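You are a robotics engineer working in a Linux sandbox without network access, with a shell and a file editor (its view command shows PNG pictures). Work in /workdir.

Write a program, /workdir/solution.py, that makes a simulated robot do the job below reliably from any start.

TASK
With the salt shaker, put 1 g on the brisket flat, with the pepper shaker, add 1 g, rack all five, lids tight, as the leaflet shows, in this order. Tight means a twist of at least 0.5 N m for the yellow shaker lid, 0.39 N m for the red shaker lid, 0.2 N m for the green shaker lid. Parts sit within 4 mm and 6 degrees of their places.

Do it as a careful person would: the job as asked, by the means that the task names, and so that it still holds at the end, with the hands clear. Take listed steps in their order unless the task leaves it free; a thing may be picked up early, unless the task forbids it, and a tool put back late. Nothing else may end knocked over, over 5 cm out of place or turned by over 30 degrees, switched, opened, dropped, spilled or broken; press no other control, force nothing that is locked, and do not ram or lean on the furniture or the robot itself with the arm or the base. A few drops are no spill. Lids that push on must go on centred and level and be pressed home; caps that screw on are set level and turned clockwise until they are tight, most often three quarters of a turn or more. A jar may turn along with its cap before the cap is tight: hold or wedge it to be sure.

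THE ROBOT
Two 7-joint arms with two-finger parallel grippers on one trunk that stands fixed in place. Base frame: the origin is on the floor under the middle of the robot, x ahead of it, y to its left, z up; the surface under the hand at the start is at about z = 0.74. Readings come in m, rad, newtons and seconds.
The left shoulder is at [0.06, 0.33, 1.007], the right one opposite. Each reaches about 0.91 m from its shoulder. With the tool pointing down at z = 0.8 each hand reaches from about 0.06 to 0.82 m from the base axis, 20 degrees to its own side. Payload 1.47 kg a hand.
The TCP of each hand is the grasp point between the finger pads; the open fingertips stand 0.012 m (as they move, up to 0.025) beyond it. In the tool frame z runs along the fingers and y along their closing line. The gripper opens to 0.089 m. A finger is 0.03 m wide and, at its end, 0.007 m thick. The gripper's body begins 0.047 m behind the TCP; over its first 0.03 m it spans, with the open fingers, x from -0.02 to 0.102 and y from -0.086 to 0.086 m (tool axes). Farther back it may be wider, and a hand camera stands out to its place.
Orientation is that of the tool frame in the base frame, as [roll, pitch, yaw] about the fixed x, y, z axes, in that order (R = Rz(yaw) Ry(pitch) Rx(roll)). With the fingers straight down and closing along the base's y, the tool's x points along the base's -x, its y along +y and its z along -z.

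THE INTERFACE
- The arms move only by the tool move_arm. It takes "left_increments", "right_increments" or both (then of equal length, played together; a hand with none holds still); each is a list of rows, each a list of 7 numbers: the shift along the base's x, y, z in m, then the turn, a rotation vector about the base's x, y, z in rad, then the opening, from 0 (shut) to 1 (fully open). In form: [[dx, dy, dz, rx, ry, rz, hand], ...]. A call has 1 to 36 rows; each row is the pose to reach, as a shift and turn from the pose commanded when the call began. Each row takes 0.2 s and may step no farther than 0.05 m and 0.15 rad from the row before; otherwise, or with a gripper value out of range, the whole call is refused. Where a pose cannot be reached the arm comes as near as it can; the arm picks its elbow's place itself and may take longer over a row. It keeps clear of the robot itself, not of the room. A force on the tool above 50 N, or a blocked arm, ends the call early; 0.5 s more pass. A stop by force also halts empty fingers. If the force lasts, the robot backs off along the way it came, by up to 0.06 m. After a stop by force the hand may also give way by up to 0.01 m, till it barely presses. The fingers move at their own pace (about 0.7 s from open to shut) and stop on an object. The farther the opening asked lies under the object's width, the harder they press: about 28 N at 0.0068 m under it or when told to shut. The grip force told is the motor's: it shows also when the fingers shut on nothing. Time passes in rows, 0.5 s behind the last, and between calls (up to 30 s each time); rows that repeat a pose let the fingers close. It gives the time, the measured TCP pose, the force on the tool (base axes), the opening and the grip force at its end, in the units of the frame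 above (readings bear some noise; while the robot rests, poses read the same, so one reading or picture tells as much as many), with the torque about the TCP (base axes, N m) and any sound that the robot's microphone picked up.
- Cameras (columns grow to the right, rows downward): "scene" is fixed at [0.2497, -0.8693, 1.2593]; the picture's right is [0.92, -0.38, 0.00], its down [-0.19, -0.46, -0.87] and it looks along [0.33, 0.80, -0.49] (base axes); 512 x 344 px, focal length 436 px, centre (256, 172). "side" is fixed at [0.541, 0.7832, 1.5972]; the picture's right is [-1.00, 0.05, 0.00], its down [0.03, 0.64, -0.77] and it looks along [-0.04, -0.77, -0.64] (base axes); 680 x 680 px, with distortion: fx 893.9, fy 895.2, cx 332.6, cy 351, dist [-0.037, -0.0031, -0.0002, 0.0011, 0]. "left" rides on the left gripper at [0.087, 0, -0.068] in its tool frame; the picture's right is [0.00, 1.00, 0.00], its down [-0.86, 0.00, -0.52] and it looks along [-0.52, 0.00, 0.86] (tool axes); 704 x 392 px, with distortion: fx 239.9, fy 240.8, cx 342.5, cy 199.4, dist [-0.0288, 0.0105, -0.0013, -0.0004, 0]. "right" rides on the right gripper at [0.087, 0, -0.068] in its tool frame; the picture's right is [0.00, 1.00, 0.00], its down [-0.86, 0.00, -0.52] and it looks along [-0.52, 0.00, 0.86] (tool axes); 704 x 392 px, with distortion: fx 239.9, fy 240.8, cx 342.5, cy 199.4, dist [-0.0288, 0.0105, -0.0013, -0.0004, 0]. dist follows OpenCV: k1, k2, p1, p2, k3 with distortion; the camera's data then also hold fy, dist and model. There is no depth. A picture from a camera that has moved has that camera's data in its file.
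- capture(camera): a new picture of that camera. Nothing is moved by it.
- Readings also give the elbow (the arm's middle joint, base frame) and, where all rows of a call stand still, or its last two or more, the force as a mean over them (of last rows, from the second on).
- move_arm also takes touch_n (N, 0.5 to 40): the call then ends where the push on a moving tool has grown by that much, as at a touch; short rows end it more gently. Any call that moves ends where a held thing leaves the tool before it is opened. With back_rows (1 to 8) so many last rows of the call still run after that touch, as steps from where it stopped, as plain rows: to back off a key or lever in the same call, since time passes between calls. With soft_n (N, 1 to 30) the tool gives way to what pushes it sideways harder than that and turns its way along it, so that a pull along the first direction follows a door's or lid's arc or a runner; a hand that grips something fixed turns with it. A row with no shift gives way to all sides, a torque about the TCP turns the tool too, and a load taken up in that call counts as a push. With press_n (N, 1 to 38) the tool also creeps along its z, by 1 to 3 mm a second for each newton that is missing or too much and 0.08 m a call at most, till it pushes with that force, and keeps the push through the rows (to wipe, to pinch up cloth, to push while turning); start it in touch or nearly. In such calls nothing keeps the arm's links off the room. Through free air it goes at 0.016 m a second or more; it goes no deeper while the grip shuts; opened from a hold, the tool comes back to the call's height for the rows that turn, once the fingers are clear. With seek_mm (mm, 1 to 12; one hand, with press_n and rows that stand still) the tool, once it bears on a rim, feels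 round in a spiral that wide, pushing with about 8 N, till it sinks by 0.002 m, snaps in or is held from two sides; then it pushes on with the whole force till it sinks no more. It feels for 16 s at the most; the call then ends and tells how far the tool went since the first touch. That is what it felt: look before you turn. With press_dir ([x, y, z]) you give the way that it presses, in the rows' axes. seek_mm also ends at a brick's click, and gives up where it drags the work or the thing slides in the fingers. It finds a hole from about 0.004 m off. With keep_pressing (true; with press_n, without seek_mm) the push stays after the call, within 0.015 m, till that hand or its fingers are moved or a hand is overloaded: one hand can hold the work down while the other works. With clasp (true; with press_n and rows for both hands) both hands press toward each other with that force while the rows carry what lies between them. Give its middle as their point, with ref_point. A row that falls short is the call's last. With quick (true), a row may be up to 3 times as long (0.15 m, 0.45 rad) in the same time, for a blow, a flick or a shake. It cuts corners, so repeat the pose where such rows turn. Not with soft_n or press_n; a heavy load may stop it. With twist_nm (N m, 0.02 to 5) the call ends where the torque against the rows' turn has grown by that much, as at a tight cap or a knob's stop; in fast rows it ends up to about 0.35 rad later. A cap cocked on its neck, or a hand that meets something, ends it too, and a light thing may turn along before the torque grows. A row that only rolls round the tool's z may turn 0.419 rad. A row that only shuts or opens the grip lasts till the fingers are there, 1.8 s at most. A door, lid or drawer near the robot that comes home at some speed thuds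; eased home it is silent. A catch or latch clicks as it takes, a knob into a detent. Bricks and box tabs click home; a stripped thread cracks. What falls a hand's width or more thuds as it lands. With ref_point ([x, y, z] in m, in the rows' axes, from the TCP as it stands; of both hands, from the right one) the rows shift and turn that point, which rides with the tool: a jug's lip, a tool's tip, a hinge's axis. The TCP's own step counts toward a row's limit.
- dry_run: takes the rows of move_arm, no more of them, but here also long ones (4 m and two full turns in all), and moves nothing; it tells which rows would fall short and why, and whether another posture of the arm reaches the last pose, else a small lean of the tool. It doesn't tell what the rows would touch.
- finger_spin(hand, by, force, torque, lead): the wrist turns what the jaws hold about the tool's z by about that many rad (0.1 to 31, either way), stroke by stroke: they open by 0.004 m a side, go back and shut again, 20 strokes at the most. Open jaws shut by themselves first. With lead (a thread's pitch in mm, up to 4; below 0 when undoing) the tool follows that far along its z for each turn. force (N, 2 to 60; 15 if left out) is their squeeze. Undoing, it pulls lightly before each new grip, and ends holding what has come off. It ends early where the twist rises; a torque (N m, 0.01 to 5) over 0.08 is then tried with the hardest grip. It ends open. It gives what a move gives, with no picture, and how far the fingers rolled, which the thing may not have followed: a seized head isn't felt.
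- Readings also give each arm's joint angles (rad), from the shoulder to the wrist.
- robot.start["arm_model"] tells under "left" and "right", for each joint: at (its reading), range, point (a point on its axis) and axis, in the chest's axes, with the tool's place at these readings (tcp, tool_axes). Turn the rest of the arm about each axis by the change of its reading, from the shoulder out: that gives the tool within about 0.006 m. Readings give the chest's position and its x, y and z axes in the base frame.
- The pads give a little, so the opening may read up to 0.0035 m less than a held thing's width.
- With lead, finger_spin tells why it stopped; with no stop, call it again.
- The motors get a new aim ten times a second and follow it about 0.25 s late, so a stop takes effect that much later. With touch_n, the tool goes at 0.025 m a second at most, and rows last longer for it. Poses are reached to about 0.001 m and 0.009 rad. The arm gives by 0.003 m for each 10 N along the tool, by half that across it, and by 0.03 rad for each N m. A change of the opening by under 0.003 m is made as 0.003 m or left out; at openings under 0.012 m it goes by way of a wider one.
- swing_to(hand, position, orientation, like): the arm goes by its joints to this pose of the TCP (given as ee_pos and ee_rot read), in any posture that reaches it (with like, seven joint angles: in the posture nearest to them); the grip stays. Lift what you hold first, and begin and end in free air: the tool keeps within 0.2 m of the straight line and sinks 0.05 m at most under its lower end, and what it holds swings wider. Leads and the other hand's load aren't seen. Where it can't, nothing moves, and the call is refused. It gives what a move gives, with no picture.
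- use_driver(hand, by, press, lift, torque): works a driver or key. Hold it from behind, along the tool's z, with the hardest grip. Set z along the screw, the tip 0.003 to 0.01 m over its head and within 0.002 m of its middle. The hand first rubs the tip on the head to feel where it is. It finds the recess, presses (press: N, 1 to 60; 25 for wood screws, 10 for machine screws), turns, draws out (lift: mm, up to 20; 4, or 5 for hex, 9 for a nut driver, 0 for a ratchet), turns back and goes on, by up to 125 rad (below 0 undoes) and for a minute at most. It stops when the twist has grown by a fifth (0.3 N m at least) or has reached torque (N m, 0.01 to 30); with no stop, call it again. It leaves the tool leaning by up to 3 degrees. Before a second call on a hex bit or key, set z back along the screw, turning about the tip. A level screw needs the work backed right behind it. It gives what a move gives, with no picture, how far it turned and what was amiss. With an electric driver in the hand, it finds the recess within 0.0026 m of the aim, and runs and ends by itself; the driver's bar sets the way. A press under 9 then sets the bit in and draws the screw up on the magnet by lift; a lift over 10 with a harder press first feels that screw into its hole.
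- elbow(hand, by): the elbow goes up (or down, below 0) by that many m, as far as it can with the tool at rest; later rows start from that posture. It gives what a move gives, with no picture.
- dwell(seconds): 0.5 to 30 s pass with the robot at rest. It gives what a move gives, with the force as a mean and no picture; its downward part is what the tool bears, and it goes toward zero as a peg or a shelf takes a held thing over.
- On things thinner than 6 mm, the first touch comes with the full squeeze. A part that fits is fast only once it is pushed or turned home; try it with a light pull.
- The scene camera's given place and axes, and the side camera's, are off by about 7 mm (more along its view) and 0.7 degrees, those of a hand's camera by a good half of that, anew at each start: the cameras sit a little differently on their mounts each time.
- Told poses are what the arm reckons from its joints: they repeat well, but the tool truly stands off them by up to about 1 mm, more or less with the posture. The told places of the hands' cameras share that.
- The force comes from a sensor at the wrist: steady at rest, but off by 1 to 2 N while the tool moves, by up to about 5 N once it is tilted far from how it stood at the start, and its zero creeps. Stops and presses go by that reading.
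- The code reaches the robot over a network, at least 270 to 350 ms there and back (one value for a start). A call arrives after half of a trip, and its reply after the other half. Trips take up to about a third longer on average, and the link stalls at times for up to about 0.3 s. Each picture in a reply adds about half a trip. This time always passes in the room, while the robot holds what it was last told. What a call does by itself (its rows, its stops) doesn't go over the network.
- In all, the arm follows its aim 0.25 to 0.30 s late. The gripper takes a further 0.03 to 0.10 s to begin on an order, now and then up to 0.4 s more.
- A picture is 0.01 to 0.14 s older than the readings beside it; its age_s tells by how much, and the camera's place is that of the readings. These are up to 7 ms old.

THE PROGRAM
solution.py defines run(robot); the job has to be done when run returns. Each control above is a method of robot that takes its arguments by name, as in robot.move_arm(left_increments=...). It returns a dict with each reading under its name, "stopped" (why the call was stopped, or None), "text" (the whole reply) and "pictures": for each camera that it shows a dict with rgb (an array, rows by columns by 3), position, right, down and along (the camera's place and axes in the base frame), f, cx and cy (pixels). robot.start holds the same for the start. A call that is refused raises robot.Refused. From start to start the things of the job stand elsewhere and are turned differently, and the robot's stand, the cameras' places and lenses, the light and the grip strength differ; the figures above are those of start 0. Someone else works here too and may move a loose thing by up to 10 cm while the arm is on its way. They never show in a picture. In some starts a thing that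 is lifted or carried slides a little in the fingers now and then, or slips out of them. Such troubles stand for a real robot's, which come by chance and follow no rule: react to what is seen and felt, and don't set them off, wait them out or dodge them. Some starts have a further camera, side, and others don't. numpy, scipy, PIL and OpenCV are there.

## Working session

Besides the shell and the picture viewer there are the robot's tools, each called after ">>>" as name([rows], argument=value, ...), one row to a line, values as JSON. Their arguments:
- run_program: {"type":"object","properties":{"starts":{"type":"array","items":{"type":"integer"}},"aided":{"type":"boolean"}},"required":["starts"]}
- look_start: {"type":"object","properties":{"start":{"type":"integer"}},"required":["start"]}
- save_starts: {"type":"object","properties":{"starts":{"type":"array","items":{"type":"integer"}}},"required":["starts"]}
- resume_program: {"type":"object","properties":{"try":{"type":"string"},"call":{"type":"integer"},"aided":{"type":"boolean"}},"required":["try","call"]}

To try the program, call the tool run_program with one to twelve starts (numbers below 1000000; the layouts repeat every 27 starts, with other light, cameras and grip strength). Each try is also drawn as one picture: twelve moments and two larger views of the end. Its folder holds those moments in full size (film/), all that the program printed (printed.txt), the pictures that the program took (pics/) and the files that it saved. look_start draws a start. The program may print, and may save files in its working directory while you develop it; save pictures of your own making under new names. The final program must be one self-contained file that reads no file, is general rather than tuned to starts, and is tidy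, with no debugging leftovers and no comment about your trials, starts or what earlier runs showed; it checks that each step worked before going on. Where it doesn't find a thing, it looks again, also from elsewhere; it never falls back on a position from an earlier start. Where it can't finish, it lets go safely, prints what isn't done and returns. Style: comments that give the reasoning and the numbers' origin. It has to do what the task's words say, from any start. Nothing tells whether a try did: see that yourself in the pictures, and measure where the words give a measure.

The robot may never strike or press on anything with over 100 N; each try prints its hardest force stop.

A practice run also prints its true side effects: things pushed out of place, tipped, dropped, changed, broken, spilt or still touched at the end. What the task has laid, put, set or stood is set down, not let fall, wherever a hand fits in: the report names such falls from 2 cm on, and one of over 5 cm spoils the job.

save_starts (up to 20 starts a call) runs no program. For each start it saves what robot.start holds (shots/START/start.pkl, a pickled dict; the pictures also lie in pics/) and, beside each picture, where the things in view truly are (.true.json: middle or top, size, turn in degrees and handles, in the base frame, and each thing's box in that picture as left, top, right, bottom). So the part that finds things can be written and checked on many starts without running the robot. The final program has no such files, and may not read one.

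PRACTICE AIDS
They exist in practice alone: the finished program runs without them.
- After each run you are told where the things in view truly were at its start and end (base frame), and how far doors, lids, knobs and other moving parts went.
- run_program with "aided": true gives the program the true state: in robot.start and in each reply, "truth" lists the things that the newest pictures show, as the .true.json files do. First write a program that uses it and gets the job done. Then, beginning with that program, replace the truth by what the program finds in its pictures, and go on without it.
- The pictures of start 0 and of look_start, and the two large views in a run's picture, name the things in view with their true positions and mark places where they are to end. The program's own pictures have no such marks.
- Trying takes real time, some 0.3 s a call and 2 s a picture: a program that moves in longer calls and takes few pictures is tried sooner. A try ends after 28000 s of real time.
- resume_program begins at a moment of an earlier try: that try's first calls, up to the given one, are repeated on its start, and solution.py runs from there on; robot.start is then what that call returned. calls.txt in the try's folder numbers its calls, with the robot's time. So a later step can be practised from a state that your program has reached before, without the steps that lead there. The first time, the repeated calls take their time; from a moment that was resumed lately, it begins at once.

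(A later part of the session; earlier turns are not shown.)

```bash
cd /workdir; cat src/p3_arm.py
```

```text
# ---------------------------------------------------------------- the arms

ROW_STEP, ROW_TWIST = 0.04, 0.14  # a little under the limits of a row


class Chain:
    """An arm's joints, to tell beforehand which poses it reaches with room to spare."""

    def __init__(self, model, chest):
        self.rest = np.array(model["at"])
        self.points, self.axes = np.array(model["point"]) + chest, unit(np.array(model["axis"]))
        self.tcp = np.array(model["tcp"]) + chest
        self.tool = Rotation.from_matrix(np.array(model["tool_axes"]).T).as_matrix()
        self.low, self.high = np.array(model["range"]).T + [[0.2], [-0.2]]
        # The elbow is straight at 0.4 rad; near there the arm may flip over and jam.
        self.low[3] = 0.78

    def forward(self, joints):
        """TCPs, tool axes and Jacobians for rows of joint angles; a radian weighs as much as 0.3 m."""
        spin, shift = np.tile(np.eye(3), (len(joints), 1, 1)), np.zeros((len(joints), 3))
        points, axes = [], []
        for point, axis, angles in zip(self.points, self.axes, (joints - self.rest).T):
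            points.append(spin @ point + shift)
            axes.append(spin @ axis)
            spin = spin @ turn(angles[:, None] * axis)
            shift = points[-1] - spin @ point
        tcp = spin @ self.tcp + shift
        jacobian = np.concatenate([np.cross(axes, tcp - np.array(points)), 0.3 * np.array(axes)], -1)
        return tcp, spin @ self.tool, jacobian.transpose(1, 2, 0)

    def solve(self, poses):
        """Joint angles for each pose, elbow up, and whether they reach it."""
        positions, frames = (np.array(part) for part in zip(*poses))
        outward = unit((positions - 0.25 * frames[:, :, 2] - self.points[0]) * LEVEL)
        joints = np.tile([0.0, 0.2, 0.0, 1.6, 0.0, 1.2, 0.0], (len(poses), 1))
        joints[:, 0] = azimuth_of(outward) * np.sign(self.axes[0, 2])
        joints[:, 5] -= 1.4 * np.arcsin(np.clip(np.sum(frames[:, :, 2] * outward, 1), -1, 1))
        _, now, jacobian = self.forward(joints)
        joints[:, 6] = np.arctan2(np.sum(np.cross(now[:, :, 0], frames[:, :, 0]) * jacobian[:, 3:, 6] / 0.3, 1),
                                  np.sum(now[:, :, 0] * frames[:, :, 0], 1))
        for count in range(30):
            tcp, now, jacobian = self.forward(joints)
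            error = np.c_[positions - tcp, 0.15 * np.cross(now, frames, axis=1).sum(-1)]
            # The spare joint's worth goes to keeping the elbow over the line from shoulder to wrist.
            tidy = -0.3 * (count < 20) * joints * (np.arange(7) == 2)
            wanted = error / np.maximum(length(error) / 0.12, 1)[:, None] - np.einsum("nij,nj->ni", jacobian, tidy)
            pull = np.linalg.solve(jacobian @ jacobian.transpose(0, 2, 1) + 3e-4 * np.eye(6), wanted[..., None])
            joints = np.clip(joints + tidy + np.einsum("nij,ni->nj", jacobian, pull[..., 0]), self.low, self.high)
        return joints, length(error) < 0.0015


class Arm:
    """One arm: its moves, its readings and what it holds."""

    def __init__(self, robot, hand):
        self.robot, self.hand, self.reply = robot, hand, robot.start
        self.chain = Chain(robot.start["arm_model"][hand], np.array(robot.start["chest position"]))
        self.shoulder = self.chain.points[0]
        side = np.sign(self.shoulder[1])
        self.rest_pose = self.shoulder * LEVEL + (0.30, 0.22 * side, 1.06), tool_axes(0.5 * side, 0.0)
        self.resting = False
        self.aim, self.opening = self.pose, FULL_OPEN
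        self.load = self.grasp = self.lean = None  # the thing held, its top in the tool frame, the tool's lean to it
        self.way_out = []
        self.gains = self.zero = None

    def reading(self, name):
        return np.array(self.reply[f"{self.hand}_{name}"], float)

    @property
    def pose(self):
        return self.reading("ee_pos"), Rotation.from_euler("xyz", self.reading("ee_rot")).as_matrix()

    @property
    def width(self):
        return float(self.reading("gripper_width"))

    def view(self, mount, reply=None):
        self.reply = reply or self.robot.capture(camera=self.hand)
        self._check_load()
        view = View(self.reply["pictures"][self.hand], self.hand, self.pose, self.width, mount, self.gains)
        self.gains = view.gains if self.gains is None else 0.8 * self.gains + 0.2 * view.gains
        return view

    def _increments(self, rows):
        return {f"{self.hand}_increments": [
            [float(v) for v in (*(position - self.aim[0]), *rotvec_of(axes @ self.aim[1].T), opening / FULL_OPEN)]
            for (position, axes), opening in rows]}

    def _check_load(self):
        if self.load:
            self.load.top = posed(self.grasp, self.pose)
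            if self.width < 2 * self.load.radius - 0.010:
                raise Trouble(f"the {self.forget_load().name} slipped out of the fingers")

    def forget_load(self):
        thing, self.load = self.load, None
        thing.held = False
        if not thing.placed:
            thing.top = at_height(thing.top, BENCH + thing.height)
        return thing

    def play(self, rows, **options):
        """Run rows of (pose, opening).  Tells whether a touch ended them; any other stop is Trouble."""
        while rows:
            # A call takes 36 rows, and its turns have to stay under half a turn.
            turns = np.array([length(rotvec_of(pose[1] @ self.aim[1].T)) for pose, _ in rows[:36]])
            count = np.argmax(np.append(turns, np.pi) > 2.9)
            batch, rows = rows[:count], rows[count:]
            self.reply = self.robot.move_arm(**self._increments(batch), **options)
            self.aim, self.opening = batch[-1]
            short = "out of reach" in self.reply["text"]
            if short or self.reply["stopped"]:
                self.aim = self.pose
            self._check_load()
            if short or self.reply["stopped"] and "touch_n" not in options:
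                raise Trouble(f"the {self.hand} arm stopped: {self.reply['stopped'] or 'out of reach'}")
            if self.reply["stopped"]:
                return True
        return False

    def move(self, path, opening=None, step=ROW_STEP, twist=ROW_TWIST, pressing=False, **options):
        """Go through poses in straight lines, resting a row at each so that no corner is cut.

        In free air the way is reckoned from the measured pose, which makes up for the servos'
        offset.  While pressing it is reckoned from the last aim, which keeps the push.
        """
        if not pressing:
            self.aim = self.pose
        poses = [pose for start, end in zip([self.aim] + path, path)
                 for pose in between(start, end, step, twist) + [end]]
        return self.play([(pose, self.opening if opening is None else opening) for pose in poses], **options)

    def can_follow(self, path):
        """Ask the robot whether it would get along these poses from the posture it is in."""
        self.aim = self.pose
        rows = [(pose, self.opening) for pose in along([self.aim] + path, 0.2, 0.7)]
        return "would fall short" not in self.robot.dry_run(**self._increments(rows))["text"]

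    def grip(self, opening):
        self.play([(self.aim, opening)])

    def swing(self, pose):
        joints, _ = self.chain.solve([pose])
        self.reply = self.robot.swing_to(hand=self.hand, position=pose[0].tolist(), like=joints[0].tolist(),
                                         orientation=Rotation.from_matrix(pose[1]).as_euler("xyz").tolist())
        self.aim = self.pose
        if self.reply["stopped"]:
            raise Trouble(f"the {self.hand} arm stopped: {self.reply['stopped']}")

    def _felt(self, count):
        """Force and moment in the tool's axes, as a mean of so many readings at rest."""
        felt = []
        for k in range(count):
            if k:
                self.reply = self.robot.dwell(seconds=0.5)
            felt.append(np.array([self.reading("ft_force"), self.reading("moment")]) @ self.pose[1])
        return np.mean(felt, axis=0)

    def tare(self, count=1):
        self.zero = self._felt(count)

    def wrench(self, point, count=1):
        """The force on the tool and its moment about a point, as grown since the tare."""
        force, moment = (self._felt(count) - self.zero) @ self.pose[1].T
        return force, moment + np.cross(self.pose[0] - point, force)
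```

```bash
cd /workdir; cat src/p4_plan.py
```

```text
# ---------------------------------------------------------------- choosing how to hold and carry

HOVER = 0.965  # TCP height for travel: the fingertips pass over the skewers
CARRY = CADDY_FLOOR + 0.12  # a carried thing's foot passes 16 mm over the racked lids
ASIDE = 0.07  # from this far back the camera sees past what the hand holds
PINCH = 0.016  # a thing's axis passes the pads this far behind their tips
PLAY = 0.012  # the fingers open this much wider than the thing
AZIMUTH_STEP = 15 * DEG
LEANS = np.array([0, 15, 25, 35, 45, 52]) * DEG
SCREW_LEANS = LEANS[:4]
SIDE_LEANS = np.array([65, 55]) * DEG

# A jar tilted by 14 degrees bears on both sides of its ring (4 mm of play, 22 mm deep).
WEDGE_TILT = 13 * DEG
WEDGE_TWIST = 57 * DEG
# The fingers must close along the tilt, or the lid works out of them; they start ahead of it.
WEDGE_LEAD = 18 * DEG

SHAKING_TILT = 145 * DEG
SHAKING_HEIGHT = MEAT_TOP + 0.14
SHAKING_STROKE = 0.05


@dataclass(eq=False)
class Hold:
    """A way to hold an upright thing at some place, and to come and go."""
    arm: Arm
    thing: Thing
    lean: float
    azimuth: float
    grasp: np.ndarray
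    retreat: float
    inserting: bool
    cost: float

    def pose(self, top, rise=0.0, back=0.0):
        axes = tool_axes(self.azimuth, self.lean)
        return top - axes @ self.grasp + rise * UP - back * heading(self.azimuth), axes

    def route(self, top):
        """Poses from the thing's place up to the travelling height."""
        seat = self.pose(top)
        over = CARRY - (top[2] - self.thing.height)
        hover = self.pose(top, max(over, HOVER - seat[0][2]), self.retreat)
        if self.inserting:
            return [seat, self.pose(top, over), self.pose(top, over, self.retreat), hover]
        tips = posed(hand_points(2 * self.thing.radius), seat)[:, 2].min()
        return [seat, self.pose(top, min(top[2] - tips, 0.045) + 0.014), hover]


def grasp_of(thing, lean, depth=0.018):
    """Where a thing's top is to sit in the tool frame; the pads pinch a shaker `depth` under it."""
    if thing.kind == "lid":
        # The pads' lowest corner stays 2.5 mm over the bench, or reaches 3 mm under a lid on its jar.
        depth = thing.height - PINCH * np.cos(lean) - PAD_HALF * np.sin(lean) + (0.003 if thing.placed else -0.0025)
    return (fingertip(2 * thing.radius) - PINCH) * UP + depth * up_in_tool(lean)


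def load_points(thing, grasp, lean):
    return cylinder_points(grasp, thing.radius, thing.height, up_in_tool(lean))


def tightness(gap):
    """Cost of passing something closely: nothing from 20 mm on, and forbidden under 2 mm."""
    return np.inf if gap < 0.002 else 5 * max(0.0, 1 - gap / 0.02) ** 2


def wedged(pose, top, way, tilt, twist):
    """The pose that holds a racked jar's lid once the jar is tilted that way and the lid twisted."""
    foot = at_height(top, CADDY_FLOOR)
    pose = spun(spun(pose, foot, -twist * UP), foot + 0.02 * way, tilt * np.cross(UP, way))
    return shifted(pose, -0.003 * way * tilt / WEDGE_TILT)  # the foot slides back to the ring's wall


def tipping(meat, lean, azimuth, sense):
    """Poses that roll a tin from upright to mouth down, with its stream aimed at the meat all along."""
    poses = []
    for share in np.linspace(0, 1, 31):
        axes = tool_axes(azimuth, lean + share * (SHAKING_TILT - 2 * lean)) @ turn(sense * share * np.pi * UP)
        height = HOVER + min(1.0, 1.5 * share) * (SHAKING_HEIGHT - HOVER)
        # The grains land 0.095 m along the tin's axis from the fingers.
        poses.append((at_height(meat - 0.095 * axes @ up_in_tool(lean), height), axes))
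    return poses


class Planner:
    """Chooses hands, leans and paths that the arms reach and that pass clear of everything."""

    def __init__(self, scene, arms):
        self.scene, self.arms = scene, arms

    def gap(self, poses, points, ignore=()):
        return self.scene.clearance(np.concatenate([posed(points, pose) for pose in poses]), ignore)

    def holds(self, arm, thing, top, leans, inserting=False, depth=0.018, every=False):
        """The cheaper ways (or every way) for an arm to hold a thing with its top here."""
        radial = azimuth_of(top - arm.shoulder)
        holds = [Hold(arm, thing, lean, radial + k * AZIMUTH_STEP,
                      arm.grasp if arm.load is thing else grasp_of(thing, lean, depth), retreat, inserting,
                      0.12 * abs(k) + 3 * retreat)
                 for lean in leans for k in range(-8, 9) for retreat in ((ASIDE,) if inserting else (0.0, ASIDE))]
        routes = [hold.route(top) for hold in holds]
        joints, reached = arm.chain.solve([pose for route in routes for pose in route])
        reached = reached.reshape(len(holds), -1).all(1)
        elbows = joints[:, 3].reshape(len(holds), -1)
        ignore = (thing, self.scene.host_of(thing)) if inserting or thing.placed else (thing,)
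        kept, best = [], dict.fromkeys(leans, np.inf)
        for k in sorted(np.flatnonzero(reached), key=lambda k: holds[k].cost):
            hold, route = holds[k], routes[k]
            # The wrist is 0.25 m behind the TCP and has to keep away from the trunk.
            if not every and hold.cost > best[hold.lean] + 0.5 or posed(-0.25 * UP, route[-1])[0] < 0.2:
                continue
            upper = route[1:2] + along(route[1:], 0.025, ROW_TWIST)
            hand = hand_points(2 * thing.radius + PLAY)
            gap = min(self.gap(between(route[1], route[0], 0.025, ROW_TWIST) + upper, hand, ignore),
                      self.gap(upper, load_points(thing, hold.grasp, hold.lean), ignore))
            hold.cost += tightness(gap) + 2 * max(0.0, 1.0 - elbows[k].min()) + 3 * max(0.0, elbows[k].max() - 2.6)
            if np.isfinite(hold.cost):
                kept.append(hold)
                best[hold.lean] = min(best[hold.lean], hold.cost)
        return sorted(kept, key=lambda hold: hold.cost)

    def carry(self, arm, load, start, end):
        """A path for a loaded hand: straight if that is clear, else higher or nearer the robot."""
        points = np.concatenate([hand_points(0.05), load])
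        for shift in ((0, 0, 0), (0, 0, 0.06), (-0.08, 0, 0.06), (-0.16, 0, 0.0), (-0.16, 0, 0.06)):
            path = [shifted(start, shift), shifted(end, shift), end] if any(shift) else [end]
            poses = along([start] + path, 0.02, ROW_TWIST)
            needed = min(0.012, self.gap([start, end], points) - 0.002)
            if self.gap(poses, points) > needed and arm.chain.solve(poses[::3])[1].all():
                return path
        return None

    def transfer(self, thing, goal, inserting, busy):
        """The best hold to take a thing by so that the same hand can put it at the goal; or None."""
        pairs = []
        for arm in self.arms:
            picks = self.holds(arm, thing, thing.top, LEANS)
            leans = sorted({pick.lean for pick in picks})
            places = self.holds(arm, thing, goal, leans, inserting) if leans else []
            # Upright holds are the surest, and a change of hands takes time.
            pairs += [(pick.cost + place.cost + 3 * pick.lean ** 2 + 0.5 * pick.lean + 0.4 * (arm is not busy)
                       + 0.2 * abs(pick.azimuth - place.azimuth), pick, place)
                      for pick, place in product(picks, places)
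                      if pick.lean == place.lean and abs(pick.azimuth - place.azimuth) < 2.4]
        for _, pick, place in sorted(pairs, key=lambda pair: pair[0])[:12]:
            if self.carry(pick.arm, load_points(thing, pick.grasp, pick.lean), pick.route(thing.top)[-1],
                          place.route(goal)[-1]):
                return pick
        return None

    def placing(self, arm, goal, inserting):
        """The best hold for the arm's load at the goal and the path to its hovering pose; or None."""
        now = azimuth_of(np.cross(UP, arm.pose[1][:, 1]))
        holds = self.holds(arm, arm.load, goal, [arm.lean], inserting)
        for hold in sorted(holds, key=lambda hold: hold.cost + 0.2 * abs(wrap(hold.azimuth - now)))[:8]:
            route = hold.route(goal)
            path = self.carry(arm, load_points(arm.load, arm.grasp, arm.lean), arm.pose, route[-1])
            if path and arm.can_follow(path + route[::-1]):
                return hold, path
        return None

    def free_spots(self, thing, near):
        """Places for a thing's top where it would stand well apart from all else, nearest first."""
        spots = [np.array([x, y, BENCH + thing.height])
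                 for x, y in product(np.arange(0.42, 0.70, 0.025), np.arange(-0.3, 0.31, 0.025))]
        spots.sort(key=lambda spot: length((spot - near) * LEVEL))
        return (spot for spot in spots
                if self.scene.clearance(at_height(spot, BENCH + 0.005)[None], (thing,)) > thing.radius + 0.04)

    def side_hold(self, tin):
        """The best hold on a tin's side, by the hand on the brisket's side of the bench."""
        arm = min(self.arms, key=lambda arm: length(arm.shoulder - self.scene.meat))
        holds = self.holds(arm, tin, tin.top, SIDE_LEANS, depth=0.045)
        return min(holds, key=lambda hold: hold.cost + 6 * (SIDE_LEANS[0] - hold.lean), default=None)

    def seasoning(self, arm):
        """The path that brings the arm's tin over the meat, and the poses that tip it there; or None."""
        load = load_points(arm.load, arm.grasp, arm.lean)
        points = np.concatenate([hand_points(0.05), load])
        radial = azimuth_of(self.scene.meat - arm.shoulder)
        options = []
        for k, sense in product(range(-4, 5), (1, -1)):
            poses = tipping(self.scene.meat, arm.lean, radial + k * AZIMUTH_STEP, sense)
            cost = tightness(self.gap(poses[::2], points) - 0.008) + 0.3 * abs(abs(k) - 1.5)
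            if np.isfinite(cost):
                options.append((cost, poses))
        for _, poses in sorted(options, key=lambda option: option[0]):
            path = self.carry(arm, load, arm.pose, poses[0])
            if path and arm.can_follow(path + poses[::3] + [shifted(poses[-1], SHAKING_STROKE * UP)]):
                return path, poses
        return None

    def screwing(self, lid):
        """How to screw a racked jar's lid down; or None.

        Gives the hold to wedge the jar by, the azimuths between which strokes can run, and
        the way to tilt the jar.
        """
        options = []
        for arm in self.arms:
            holds = self.holds(arm, lid, lid.top, SCREW_LEANS, every=True)
            for lean in SCREW_LEANS:
                fan = {round((hold.azimuth - holds[0].azimuth) / AZIMUTH_STEP): hold
                       for hold in holds[::-1] if hold.lean == lean}
                for (k, hold), side in product(fan.items(), (1, -1)):
                    low = high = k
                    while high - low < 10 and (low - 1 in fan or high + 1 in fan):
                        low, high = (low - 1, high) if low - 1 in fan and (k - low < 5 or high + 1 not in fan) else (
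                            low, high + 1)
                    way = heading(hold.azimuth + side * np.pi / 2 - WEDGE_LEAD)
                    # The wedging push meets the bench 0.08 m from the jar; the caddy must not tip.
                    support = sum(self.scene.beside_caddy(lid.top + way * np.arange(0.005, 0.09, 0.01)[:, None]) < 0)
                    if high - low >= 2 and support >= 5:
                        cost = 0.5 * hold.cost + 2.5 * lean + 0.4 * (9 - support) + 8 / (high - low)
                        options.append((cost, hold, (fan[high].azimuth, fan[low].azimuth), way))
        best, least = None, np.inf
        for cost, hold, span, way in sorted(options, key=lambda option: option[0]):
            if cost >= least:
                break
            poses = [wedged(hold.pose(lid.top), lid.top, way, tilt, twist)
                     for tilt in (0.0, 1.15 * WEDGE_TILT) for twist in np.linspace(0, WEDGE_TWIST, 4)]
            points = np.concatenate([hand_points(2 * lid.radius), load_points(lid, hold.grasp, hold.lean)])
            cost += tightness(self.gap(poses, points, (lid, self.scene.host_of(lid))))
            if cost < least and hold.arm.chain.solve(poses)[1].all():
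                best, least = (hold, span, way), cost
        return best

    def can_swing(self, arm, pose):
        """Does the hand pass well clear of everything if the joints go straight to this pose?"""
        joints = np.linspace(arm.reading("joint angles"), arm.chain.solve([pose])[0][0], 16)
        poses = list(zip(*arm.chain.forward(joints)[:2]))
        return self.scene.room is None or self.gap(poses, hand_points(FULL_OPEN)) > 0.025

    @staticmethod
    def viewpoint(arm, point, azimuths, distance, lean):
        """The first pose within reach that looks at a point along one of these azimuths; or None."""
        poses = [(at_height(point - distance * heading(azimuth), 1.0), tool_axes(azimuth, lean))
                 for azimuth in azimuths]
        return next((pose for pose, reached in zip(poses, arm.chain.solve(poses)[1]) if reached), None)
```

```bash
cd /workdir; cat src/p5_job.py
```

```text
# ---------------------------------------------------------------- the job

# Weighed over many strokes, one stroke gives 0.19 g of salt or 0.10 g of pepper; tipping the
# tin adds half a stroke's worth.
STROKES_A_GRAM = {"white": 6, "black": 11}
TIGHT = {"yellow": 0.5, "red": 0.39, "green": 0.2}  # N m, from the task

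# A hand that is aimed into something fixed pushes with about this many N for each m.
STIFFNESS = 1150.0
# The thread has a 3 mm pitch and seats within a turn and a half.
PITCH = 0.003
RUN_DOWN = 600 * DEG

# Where each hand looks at the bench from: TCP, azimuth, lean.  At a lean of 31 degrees the
# camera looks straight down.  The upright poses turn it right round, which calibrates it.
SURVEY = {"left": [((0.50, 0.30, 1.02), 0, 31), ((0.68, 0.20, 1.00), -10, 31), ((0.52, 0.05, 1.00), -30, 31),
                   ((0.60, 0.12, 0.99), -110, 0), ((0.62, 0.17, 0.99), 70, 0)],
          "right": [((0.42, -0.40, 1.03), 0, 31), ((0.62, -0.36, 1.02), 0, 31), ((0.64, -0.12, 1.00), 20, 31),
                    ((0.46, -0.07, 1.00), 35, 31), ((0.58, -0.15, 0.99), -70, 0), ((0.58, -0.15, 0.99), 110, 0)]}


def drawn_in(pose):
    """A pose brought to where nothing tall stands, so that the arm can swing from it."""
    return np.array([min(pose[0][0], 0.6), pose[0][1], max(pose[0][2], 1.0)]), pose[1]


class Job:
    """The steps of the task, and the skills that they share."""

    def __init__(self, robot):
        self.robot = robot
        self.arms = [Arm(robot, hand) for hand in HANDS]
        self.scene = Scene()
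        self.planner = Planner(self.scene, self.arms)
        self.busy = None  # the arm that last worked
        self.strokes_owed = dict(STROKES_A_GRAM)
        self.fastened = set()

    # ------------------------------------------------ going about and looking

    def swing(self, arm, pose):
        arm.resting, self.scene.open_tracks = False, {}
        if self.planner.can_swing(arm, pose):
            arm.swing(pose)
            return
        arm.move([drawn_in(arm.pose)])
        arm.swing(drawn_in(pose))
        arm.move([pose])

    def park(self, arm):
        if not arm.resting:
            self.swing(arm, arm.rest_pose)
            arm.resting = True

    def travel(self, arm, pose):
        """Bring an empty hand to a pose, with the other one out of its way."""
        for other in self.arms:
            if other is not arm:
                self.park(other)
        self.swing(arm, pose)
        self.busy = arm

    def survey(self, views=(), doubtful=None):
        """Look over the whole bench and find everything; a doubtful part may be placed or not."""
        views = list(views)
        for sidestep in ((0.0, 0.0, 0.0), (-0.06, 0.05, 0.03)):
            for arm in self.arms:
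                for place, azimuth, lean in SURVEY[arm.hand]:
                    self.travel(arm, (np.add(place, sidestep), tool_axes(azimuth * DEG, lean * DEG)))
                    arm.move([arm.aim], FULL_OPEN)  # lets the arm settle for the picture
                    views.append(arm.view(self.scene.mounts[arm.hand]))
            missing = self.scene.take_in(views)
            if missing and doubtful and doubtful.placed:
                doubtful.placed = False
                missing = self.scene.take_in(views)
                doubtful.placed = bool(missing)
            if not missing:
                return
        raise Trouble("not found standing upright: " + ", ".join(missing))

    def look(self, arm):
        """Take a picture.  Gives the things seen, and whether anything has been moved."""
        view = arm.view(self.scene.mounts[arm.hand])
        before = {thing: thing.top for thing in self.scene.exposed()}
        seen = self.scene.watch(view)
        if arm.load:
            self.see_load(arm, view)
        return seen, any(length(thing.top - top) > 0.012 for thing, top in before.items())

    @staticmethod
    def see_load(arm, view):
        """Measure where the held thing sits in the fingers; it may have slid."""
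        thing, (position, axes) = arm.load, arm.pose
        axis = axes @ up_in_tool(arm.lean)
        top, match, visible = fit_top(view, thing, thing.top, view.clear, axis, reaches=(6.0, 3.0, 2.0))
        slid, slid_match, _ = max(
            (fit_top(view, thing, thing.top - drop * axis, view.clear, axis, np.eye(3), (8.0, 4.0, 2.0))
             for drop in (0.0, 0.005, 0.010, 0.016)), key=lambda fit: fit[1])
        # Its size tells its depth only to a millimetre or two.
        if slid_match > match + 0.1 or slid_match >= match and abs(slid[2] - top[2]) > 0.003:
            top, match = slid, slid_match
        if match > 0.75 and visible > 0.5:
            thing.top, arm.grasp = top, (top - position) @ axes

    # ------------------------------------------------ taking and putting

    def reach_for(self, thing, plan):
        """Bring open fingers round a thing, looking on the way; `plan` chooses the hold."""
        for _ in range(4):
            hold = plan()
            if hold is None:
                raise Trouble(f"no hand gets at the {thing.name}")
            arm = hold.arm
            self.travel(arm, hold.route(thing.top)[-1])
            arm.move([hold.route(thing.top)[-1]], FULL_OPEN)
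            seen, moved = self.look(arm)
            if thing not in seen:
                raise Trouble(f"the {thing.name} is not where it was")
            if moved:
                continue
            _, above, hover = hold.route(thing.top)
            arm.way_out = [hover]
            arm.move([above], 2 * thing.radius + PLAY)
            seen, moved = self.look(arm)
            if not moved and thing not in seen:
                # Either it has just gone, or it shows badly from so near.
                arm.move([hover])
                seen, moved = self.look(arm)
                moved |= thing not in seen
                if not moved:
                    arm.move([above])
            if not moved:
                route = hold.route(thing.top)
                arm.way_out = route[1:]
                if not arm.move([shifted(route[1], -0.005 * UP), route[0]], step=0.005, touch_n=4):
                    self.scene.open_tracks = {}
                    return hold
            self.leave(arm)
        raise Trouble(f"the fingers did not get round the {thing.name}")

    @staticmethod
    def leave(arm):
        path, arm.way_out = arm.way_out, []
        if path:
            arm.move(path)

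    @staticmethod
    def pinch(arm, thing):
        arm.grip(0.0)
        if abs(arm.width - 2 * thing.radius) > 0.007:
            raise Trouble(f"the fingers shut to {arm.width:.3f} m, which is not the {thing.name}")

    def take(self, thing, plan):
        """Pick a thing up and bring it to the travelling height; returns the arm."""
        arm = self.reach_for(thing, plan).arm
        self.pinch(arm, thing)
        position, axes = arm.pose
        arm.grasp = (thing.top - position) @ axes * (1, 0, 1)  # the fingers centre it between them
        arm.lean = np.arctan2(axes[2, 0], -axes[2, 2])
        arm.load, thing.held = thing, True
        self.leave(arm)
        self.look(arm)
        return arm

    def let_go(self, arm):
        arm.aim = arm.pose
        opening = 2 * arm.load.radius + PLAY
        arm.forget_load()
        arm.grip(opening)
        self.scene.open_tracks = {}
        self.leave(arm)

    def set_down(self, arm, spots):
        """Stand the load on the bench, at the first of these places that it can be brought to."""
        for spot, _ in zip(spots, range(12)):
            plan = self.planner.placing(arm, spot, False)
            if plan is None:
                continue
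            hold, path = plan
            route = hold.route(spot)
            arm.move(path)
            self.look(arm)
            hold.grasp, arm.way_out = arm.grasp, route[1:]
            arm.move([route[1]])
            touched = arm.move([hold.pose(spot, -0.008)], step=0.005, touch_n=3)
            # A thing that has slid in the fingers touches a few mm early; a lid under it, 17 mm.
            if touched and arm.load.top[2] < spot[2] + 0.012:
                self.let_go(arm)
                return
            self.leave(arm)
        raise Trouble(f"found no place to stand the {arm.load.name}")

    def take_for_seat(self, thing):
        """Take a part by a hold that serves at its seat, by way of the bench's middle if none does."""
        def direct():
            return self.planner.transfer(thing, self.scene.seat_of(thing), True, self.busy)

        try:
            return self.take(thing, direct)
        except Trouble:
            if thing.held or direct():
                raise
        middle = np.array([0.5, 0.0, BENCH])
        spot = next(self.planner.free_spots(thing, middle), None)
        if spot is None:
            raise Trouble(f"found no place to hand the {thing.name} over")
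        arm = self.take(thing, lambda: self.planner.transfer(thing, spot, False, self.busy))
        self.set_down(arm, self.planner.free_spots(thing, middle))
        return self.take(thing, direct)

    def line_up(self, arm):
        """Carry the load to just short of its seat, and look at both from there; returns the hold."""
        thing, host = arm.load, self.scene.host_of(arm.load)
        for _ in range(4):
            plan = self.planner.placing(arm, self.scene.seat_of(thing), True)
            if plan is None:
                raise Trouble(f"the {thing.name} cannot be brought to its seat")
            hold, path = plan
            aside, hover = hold.route(self.scene.seat_of(thing))[2:]
            arm.move(path + [hover])
            seen, moved = self.look(arm)
            if not moved and hover[0][2] > aside[0][2] + 0.02:
                arm.way_out = [hover]
                arm.move([aside, aside])
                near, moved = self.look(arm)
                seen += near
            if moved:
                self.leave(arm)
            elif host in seen or host.kind == "ring" and sum(t.kind == "ring" or t.placed for t in seen) > 1:
                hold.grasp = arm.grasp
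                return hold
            else:
                break
        raise Trouble(f"the {host.name} is not where it was")

    def insert(self, arm):
        """Lower a shaker into its ring or a lid over its shaker, feeling for the middle."""
        hold, thing = self.line_up(arm), arm.load
        seat = self.scene.seat_of(thing)
        # The rims meet this far above the seat, and a lid rests on its thread or bead 4 mm above it.
        rim, sunk = (RING_TOP - CADDY_FLOOR, 0.006) if thing.kind == "shaker" else (0.0135, 0.0085)
        route = hold.route(seat)
        arm.way_out = [route[1], route[-1]]
        arm.move([route[1], hold.pose(seat, rim + 0.006)])
        for _ in range(9):
            arm.move([hold.pose(seat, rim + 0.004)])
            arm.tare()
            arm.move([hold.pose(seat, rim + 0.002), hold.pose(seat, -0.005)], step=0.003, touch_n=3)
            if thing.top[2] > seat[2] + sunk:
                arm.move([shifted(arm.aim, -0.004 * UP)], pressing=True)
            if thing.top[2] < seat[2] + sunk:
                return hold
            # It stands on the rim, and the moment tells on which side.  A lid has to go
            # towards that side, a shaker away from it.
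            _, moment = arm.wrench(thing.top - thing.height * UP, 2)
            arm.move([shifted(arm.pose, 0.004 * UP)], pressing=True)
            seat = seat + 0.001 * unit(np.cross(UP, moment)) * (1 if thing.kind == "lid" else -1)
        raise Trouble(f"the {thing.name} does not go down onto its seat")

    def leave_seated(self, arm):
        """Let go of a part at its seat, and see that it stays there."""
        thing = arm.load
        thing.placed = True
        if thing.kind == "shaker" or thing in self.fastened:
            thing.top = at_height(thing.top, self.scene.seat_of(thing)[2])
        self.let_go(arm)
        if thing not in self.look(arm)[0] or length((thing.top - self.scene.host_of(thing).top) * LEVEL) > 0.006:
            raise Trouble(f"the {thing.name} does not show at its seat")

    # ------------------------------------------------ the steps

    def season(self, colour):
        """Shake a gram out of a tin over the brisket, and stand the tin back."""
        tin = self.scene.things["shaker", colour]
        if not self.strokes_owed[colour]:
            return
        places = []

        def side_hold():
            places[:] = [tin.top]
            return self.planner.side_hold(tin)

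        arm = self.take(tin, side_hold)
        for _ in range(3):
            plan = self.planner.seasoning(arm)
            if plan is None:
                raise Trouble("the brisket is out of reach")
            path, poses = plan
            arm.move(path)
            if self.meat_stays(arm):
                break
        arm.play([(pose, 0.0) for pose in poses + poses[-1:]])
        # Up and down as fast as rows go; each end is repeated so that the stroke is whole.
        stroke = [(shifted(poses[-1], SHAKING_STROKE * UP), 0.0)] * 2 + [(poses[-1], 0.0)] * 2
        arm.way_out = poses[::-3]
        while self.strokes_owed[colour]:
            count = min(6, self.strokes_owed[colour])
            self.strokes_owed[colour] -= count
            arm.play(stroke * count, quick=True)
        arm.way_out = []
        arm.play([(pose, 0.0) for pose in poses[::-1]])
        self.set_down(arm, chain(places, self.planner.free_spots(tin, places[0])))

    def meat_stays(self, arm):
        """The tin hides the meat from its own hand, so the other hand checks that it is still there."""
        other = next(a for a in self.arms if a is not arm)
        side = np.sign(arm.shoulder[1])
        pose = self.planner.viewpoint(other, self.scene.meat, side * DEG * np.array([90, 75, 60]), 0.32, 50 * DEG)
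        if pose is None:
            return True
        self.swing(other, pose)
        view = other.view(self.scene.mounts[other.hand])
        self.park(other)
        meat = meat_sighting(view, view.clear_above(MEAT_TOP, self.scene.parts()))
        # From so low a viewpoint its middle is only good to 25 mm.
        if meat is None or length(meat - self.scene.meat) < 0.035:
            return True
        self.scene.meat = meat
        return False

    def rack(self, colour):
        shaker = self.scene.things["shaker", colour]
        if not shaker.placed:
            arm = self.take_for_seat(shaker)
            self.insert(arm)
            self.leave_seated(arm)

    def press_lid(self, colour):
        """Put a tin's lid on and press it until it clicks."""
        lid = self.scene.things["lid", colour]
        if not lid.placed:
            arm = self.take_for_seat(lid)
            self.insert(arm)
        elif lid in self.fastened:
            return
        else:
            arm = self.take_hold_of_seated(lid)
        rest, give = arm.aim, np.zeros(3)
        # It clicks at 11 to 14 N; the pads begin to slip at 30 N.
        for push in (8, 14, 18, 22, 26):
            give += (arm.wrench(lid.top)[0] - push * UP) / STIFFNESS
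            arm.move([shifted(rest, give)], step=0.004, pressing=True)
            if "snap" in arm.reply["text"]:
                self.fastened.add(lid)
                break
        arm.move([arm.pose], step=0.005, pressing=True)
        self.leave_seated(arm)
        if lid not in self.fastened:
            raise Trouble(f"the {lid.name} did not click")

    def take_hold_of_seated(self, lid):
        def plan():
            holds = [hold for arm in self.arms for hold in self.planner.holds(arm, lid, lid.top, LEANS)]
            return min(holds, key=lambda hold: hold.cost + 3 * hold.lean, default=None)

        hold = self.reach_for(lid, plan)
        arm = hold.arm
        self.pinch(arm, lid)
        arm.tare()
        arm.load, arm.grasp, arm.lean, lid.held = lid, hold.grasp, hold.lean, True
        return arm

    def screw_lid(self, colour):
        """Put a jar's lid on, run it down its thread and tighten it."""
        lid = self.scene.things["lid", colour]
        if not lid.placed:
            arm = self.take_for_seat(lid)
            self.insert(arm)
            self.leave_seated(arm)
        plans = []

        def plan():
            plans[:] = [self.planner.screwing(lid)]
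            return plans[0] and plans[0][0]

        # The goal lies 15 % and the sensor's noise above what the task asks.
        goal, best, turns = 1.15 * TIGHT[colour] + 0.02, 0.0, RUN_DOWN
        for _ in range(4):
            hold = self.reach_for(lid, plan)
            _, span, way = plans[0]
            self.run_down(hold, span, turns)
            best = max(best, self.tighten(hold, way, goal))
            lid.top = at_height(lid.top, self.scene.seat_of(lid)[2])
            self.leave(hold.arm)
            if best >= goal:
                break
            turns = RUN_DOWN / 2 if best < 0.15 else 0.0  # under 0.15 N m it has not met its seat yet
        if best < 1.06 * TIGHT[colour]:
            raise Trouble(f"the {lid.name} took only {best:.2f} N m")
        self.fastened.add(lid)

    def press_down(self, arm, pose, push):
        """Push straight down from a pose; returns the offset of the aim that does it.

        The arm gives slantwise, so the sideways force is measured and taken out.
        """
        give = -push * UP / STIFFNESS
        arm.move([shifted(pose, give)], step=0.005, pressing=True)
        return give + (arm.wrench(pose[0])[0] - push * UP) / STIFFNESS

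    def run_down(self, hold, span, total):
        """Turn a lid clockwise in strokes, pressing so that its thread takes and the jar stands still."""
        arm, lid, azimuth = hold.arm, hold.thing, hold.azimuth
        loose = 2 * lid.radius + 0.008

        def arc(start, end):
            azimuths = np.linspace(start, end, int(abs(end - start) / ROW_TWIST) + 2)
            return [replace(hold, azimuth=a).pose(lid.top) for a in azimuths]

        give = None
        while total > 0:
            end = max(span[1], span[0] - max(total, 0.5))
            arm.play([(pose, loose) for pose in arc(azimuth, span[0])])
            stroke = arc(span[0], end)
            arm.move(stroke[:1])
            if give is None:
                arm.tare()
            self.pinch(arm, lid)
            if give is None:
                give = self.press_down(arm, stroke[0], 9.0)
            arm.play([(shifted(stroke[0], give / 2), 0.0)] * 2
                     + [(shifted(pose, give - UP * PITCH * k * ROW_TWIST / (2 * np.pi)), 0.0)
                        for k, pose in enumerate(stroke)] + [(stroke[-1], 0.0)] * 3 + [(stroke[-1], loose)])
            total, azimuth = total - (span[0] - end), end
        arm.play([(pose, loose) for pose in arc(azimuth, hold.azimuth)])

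    def tighten(self, hold, way, goal):
        """Twist a lid with its jar wedged in the ring; returns the greatest twist that it bore.

        Upright, the jar turns along from 0.1 N m on.  Pressed with 10 N and tilted against
        its ring with 5 N, it holds 0.7 N m; from 7 N on the caddy would slide.
        """
        arm, lid = hold.arm, hold.thing
        start = hold.pose(lid.top)
        arm.move([start])
        self.pinch(arm, lid)
        arm.tare(3)
        upright = give = self.press_down(arm, start, 10.0)
        axis = turn(WEDGE_TILT * np.cross(UP, way)) @ UP
        twist, torques, best = 0.0, [0.0], 0.0
        for _ in range(28):
            arm.move([shifted(wedged(start, lid.top, way, WEDGE_TILT, twist), give)], step=0.005, twist=0.07,
                     pressing=True)
            force, moment = arm.wrench(posed(hold.grasp, arm.pose))
            torques.append(moment @ axis)
            best = max(best, np.mean(torques[-2:]))  # one reading is good to 0.02 N m
            if best >= goal or twist >= WEDGE_TWIST:
                break
            lack = 5.0 * way - 10.0 * UP + force
            give = give + 0.9 * lack / STIFFNESS
            if lack @ way < 1.5:
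                twist += 0.06
        # Ease the twist and the wedge, stand the jar up still pressed, and only then unload it.
        twist -= 0.03
        arm.move([shifted(wedged(start, lid.top, way, WEDGE_TILT, twist), give - 5.0 * way / STIFFNESS),
                  shifted(wedged(start, lid.top, way, 0.0, twist), upright), wedged(start, lid.top, way, 0.0, twist)],
                 step=0.005, twist=0.05, pressing=True)
        arm.grip(2 * lid.radius + 0.008)
        arm.way_out = [shifted(arm.aim, 0.035 * UP)] + hold.route(lid.top)[-1:]
        return best

    def check_rack(self):
        """See from above that all five lids sit over their rings."""
        unseen = {self.scene.things["lid", colour] for colour in COLOURS}
        middle = at_height(self.scene.caddy, BENCH)
        for arm in sorted(self.arms, key=lambda arm: arm is not self.busy):
            pose = self.planner.viewpoint(arm, middle, [azimuth_of(middle - arm.shoulder)], 0.1, 31 * DEG)
            if pose and unseen:
                self.travel(arm, pose)
                arm.move([pose], FULL_OPEN)
                unseen -= {lid for lid in self.look(arm)[0]
                           if length((lid.top - ring_top(self.scene.caddy, lid.colour)) * LEVEL) < 0.006}
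        if unseen:
            raise Trouble("not seen in the rack: " + ", ".join(lid.name for lid in unseen))

    # ------------------------------------------------ order and recovery

    def clear_hands(self):
        """Stand down whatever is held, and lift the hands off the work."""
        for arm in self.arms:
            if arm.load and arm.load.placed:
                arm.forget_load()
            if not arm.load and arm.opening < arm.width:
                arm.aim = arm.pose
                arm.grip(min(arm.width + PLAY, FULL_OPEN))
            self.leave(arm)
            if arm.load:
                self.set_down(arm, self.planner.free_spots(arm.load, arm.load.top))

    def steps(self):
        """What is to be done, in order: (name, action, the part that it places)."""
        def part(kind, colour):
            return self.scene.things[kind, colour]

        return ([(f"{SPICE[c]} on the brisket", partial(self.season, c), None) for c in ("white", "black")]
                + [(f"rack the {SPICE[c]}", partial(self.rack, c), part("shaker", c)) for c in JARS]
                + [(f"screw on the {c} lid", partial(self.screw_lid, c), part("lid", c)) for c in JARS]
                + [(f"rack the {SPICE[c]}", partial(self.rack, c), part("shaker", c)) for c in TINS]
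                + [(f"press on the {c} lid", partial(self.press_lid, c), part("lid", c)) for c in TINS]
                + [("the last check", self.check_rack, None)])

    def attempt(self, action, part):
        """Run a step; after trouble clear the hands, look over the bench afresh and run it again."""
        for tries_left in range(4, -1, -1):
            try:
                if tries_left < 4:
                    self.clear_hands()
                    self.survey(doubtful=part)
                return action()
            except (Trouble, self.robot.Refused) as trouble:
                print(f"Trouble: {trouble}")
                if not tries_left or str(trouble).startswith("not found"):
                    raise

    def run(self):
        steps = self.steps()
        try:
            self.survey([arm.view(self.scene.mounts[arm.hand], self.robot.start) for arm in self.arms])
            while steps:
                self.attempt(*steps[0][1:])
                steps.pop(0)
        except (Trouble, self.robot.Refused) as trouble:
            print(f"Stopped, {trouble}.  Not done: {', '.join(name for name, _, _ in steps)}.")
        else:
            print("Seasoned, racked and capped.")
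        for tidy in [self.clear_hands] + [partial(self.park, arm) for arm in self.arms]:
            try:
                tidy()
            except (Trouble, self.robot.Refused) as trouble:
                print(f"While clearing the hands: {trouble}")


def run(robot):
    Job(robot).run()
```

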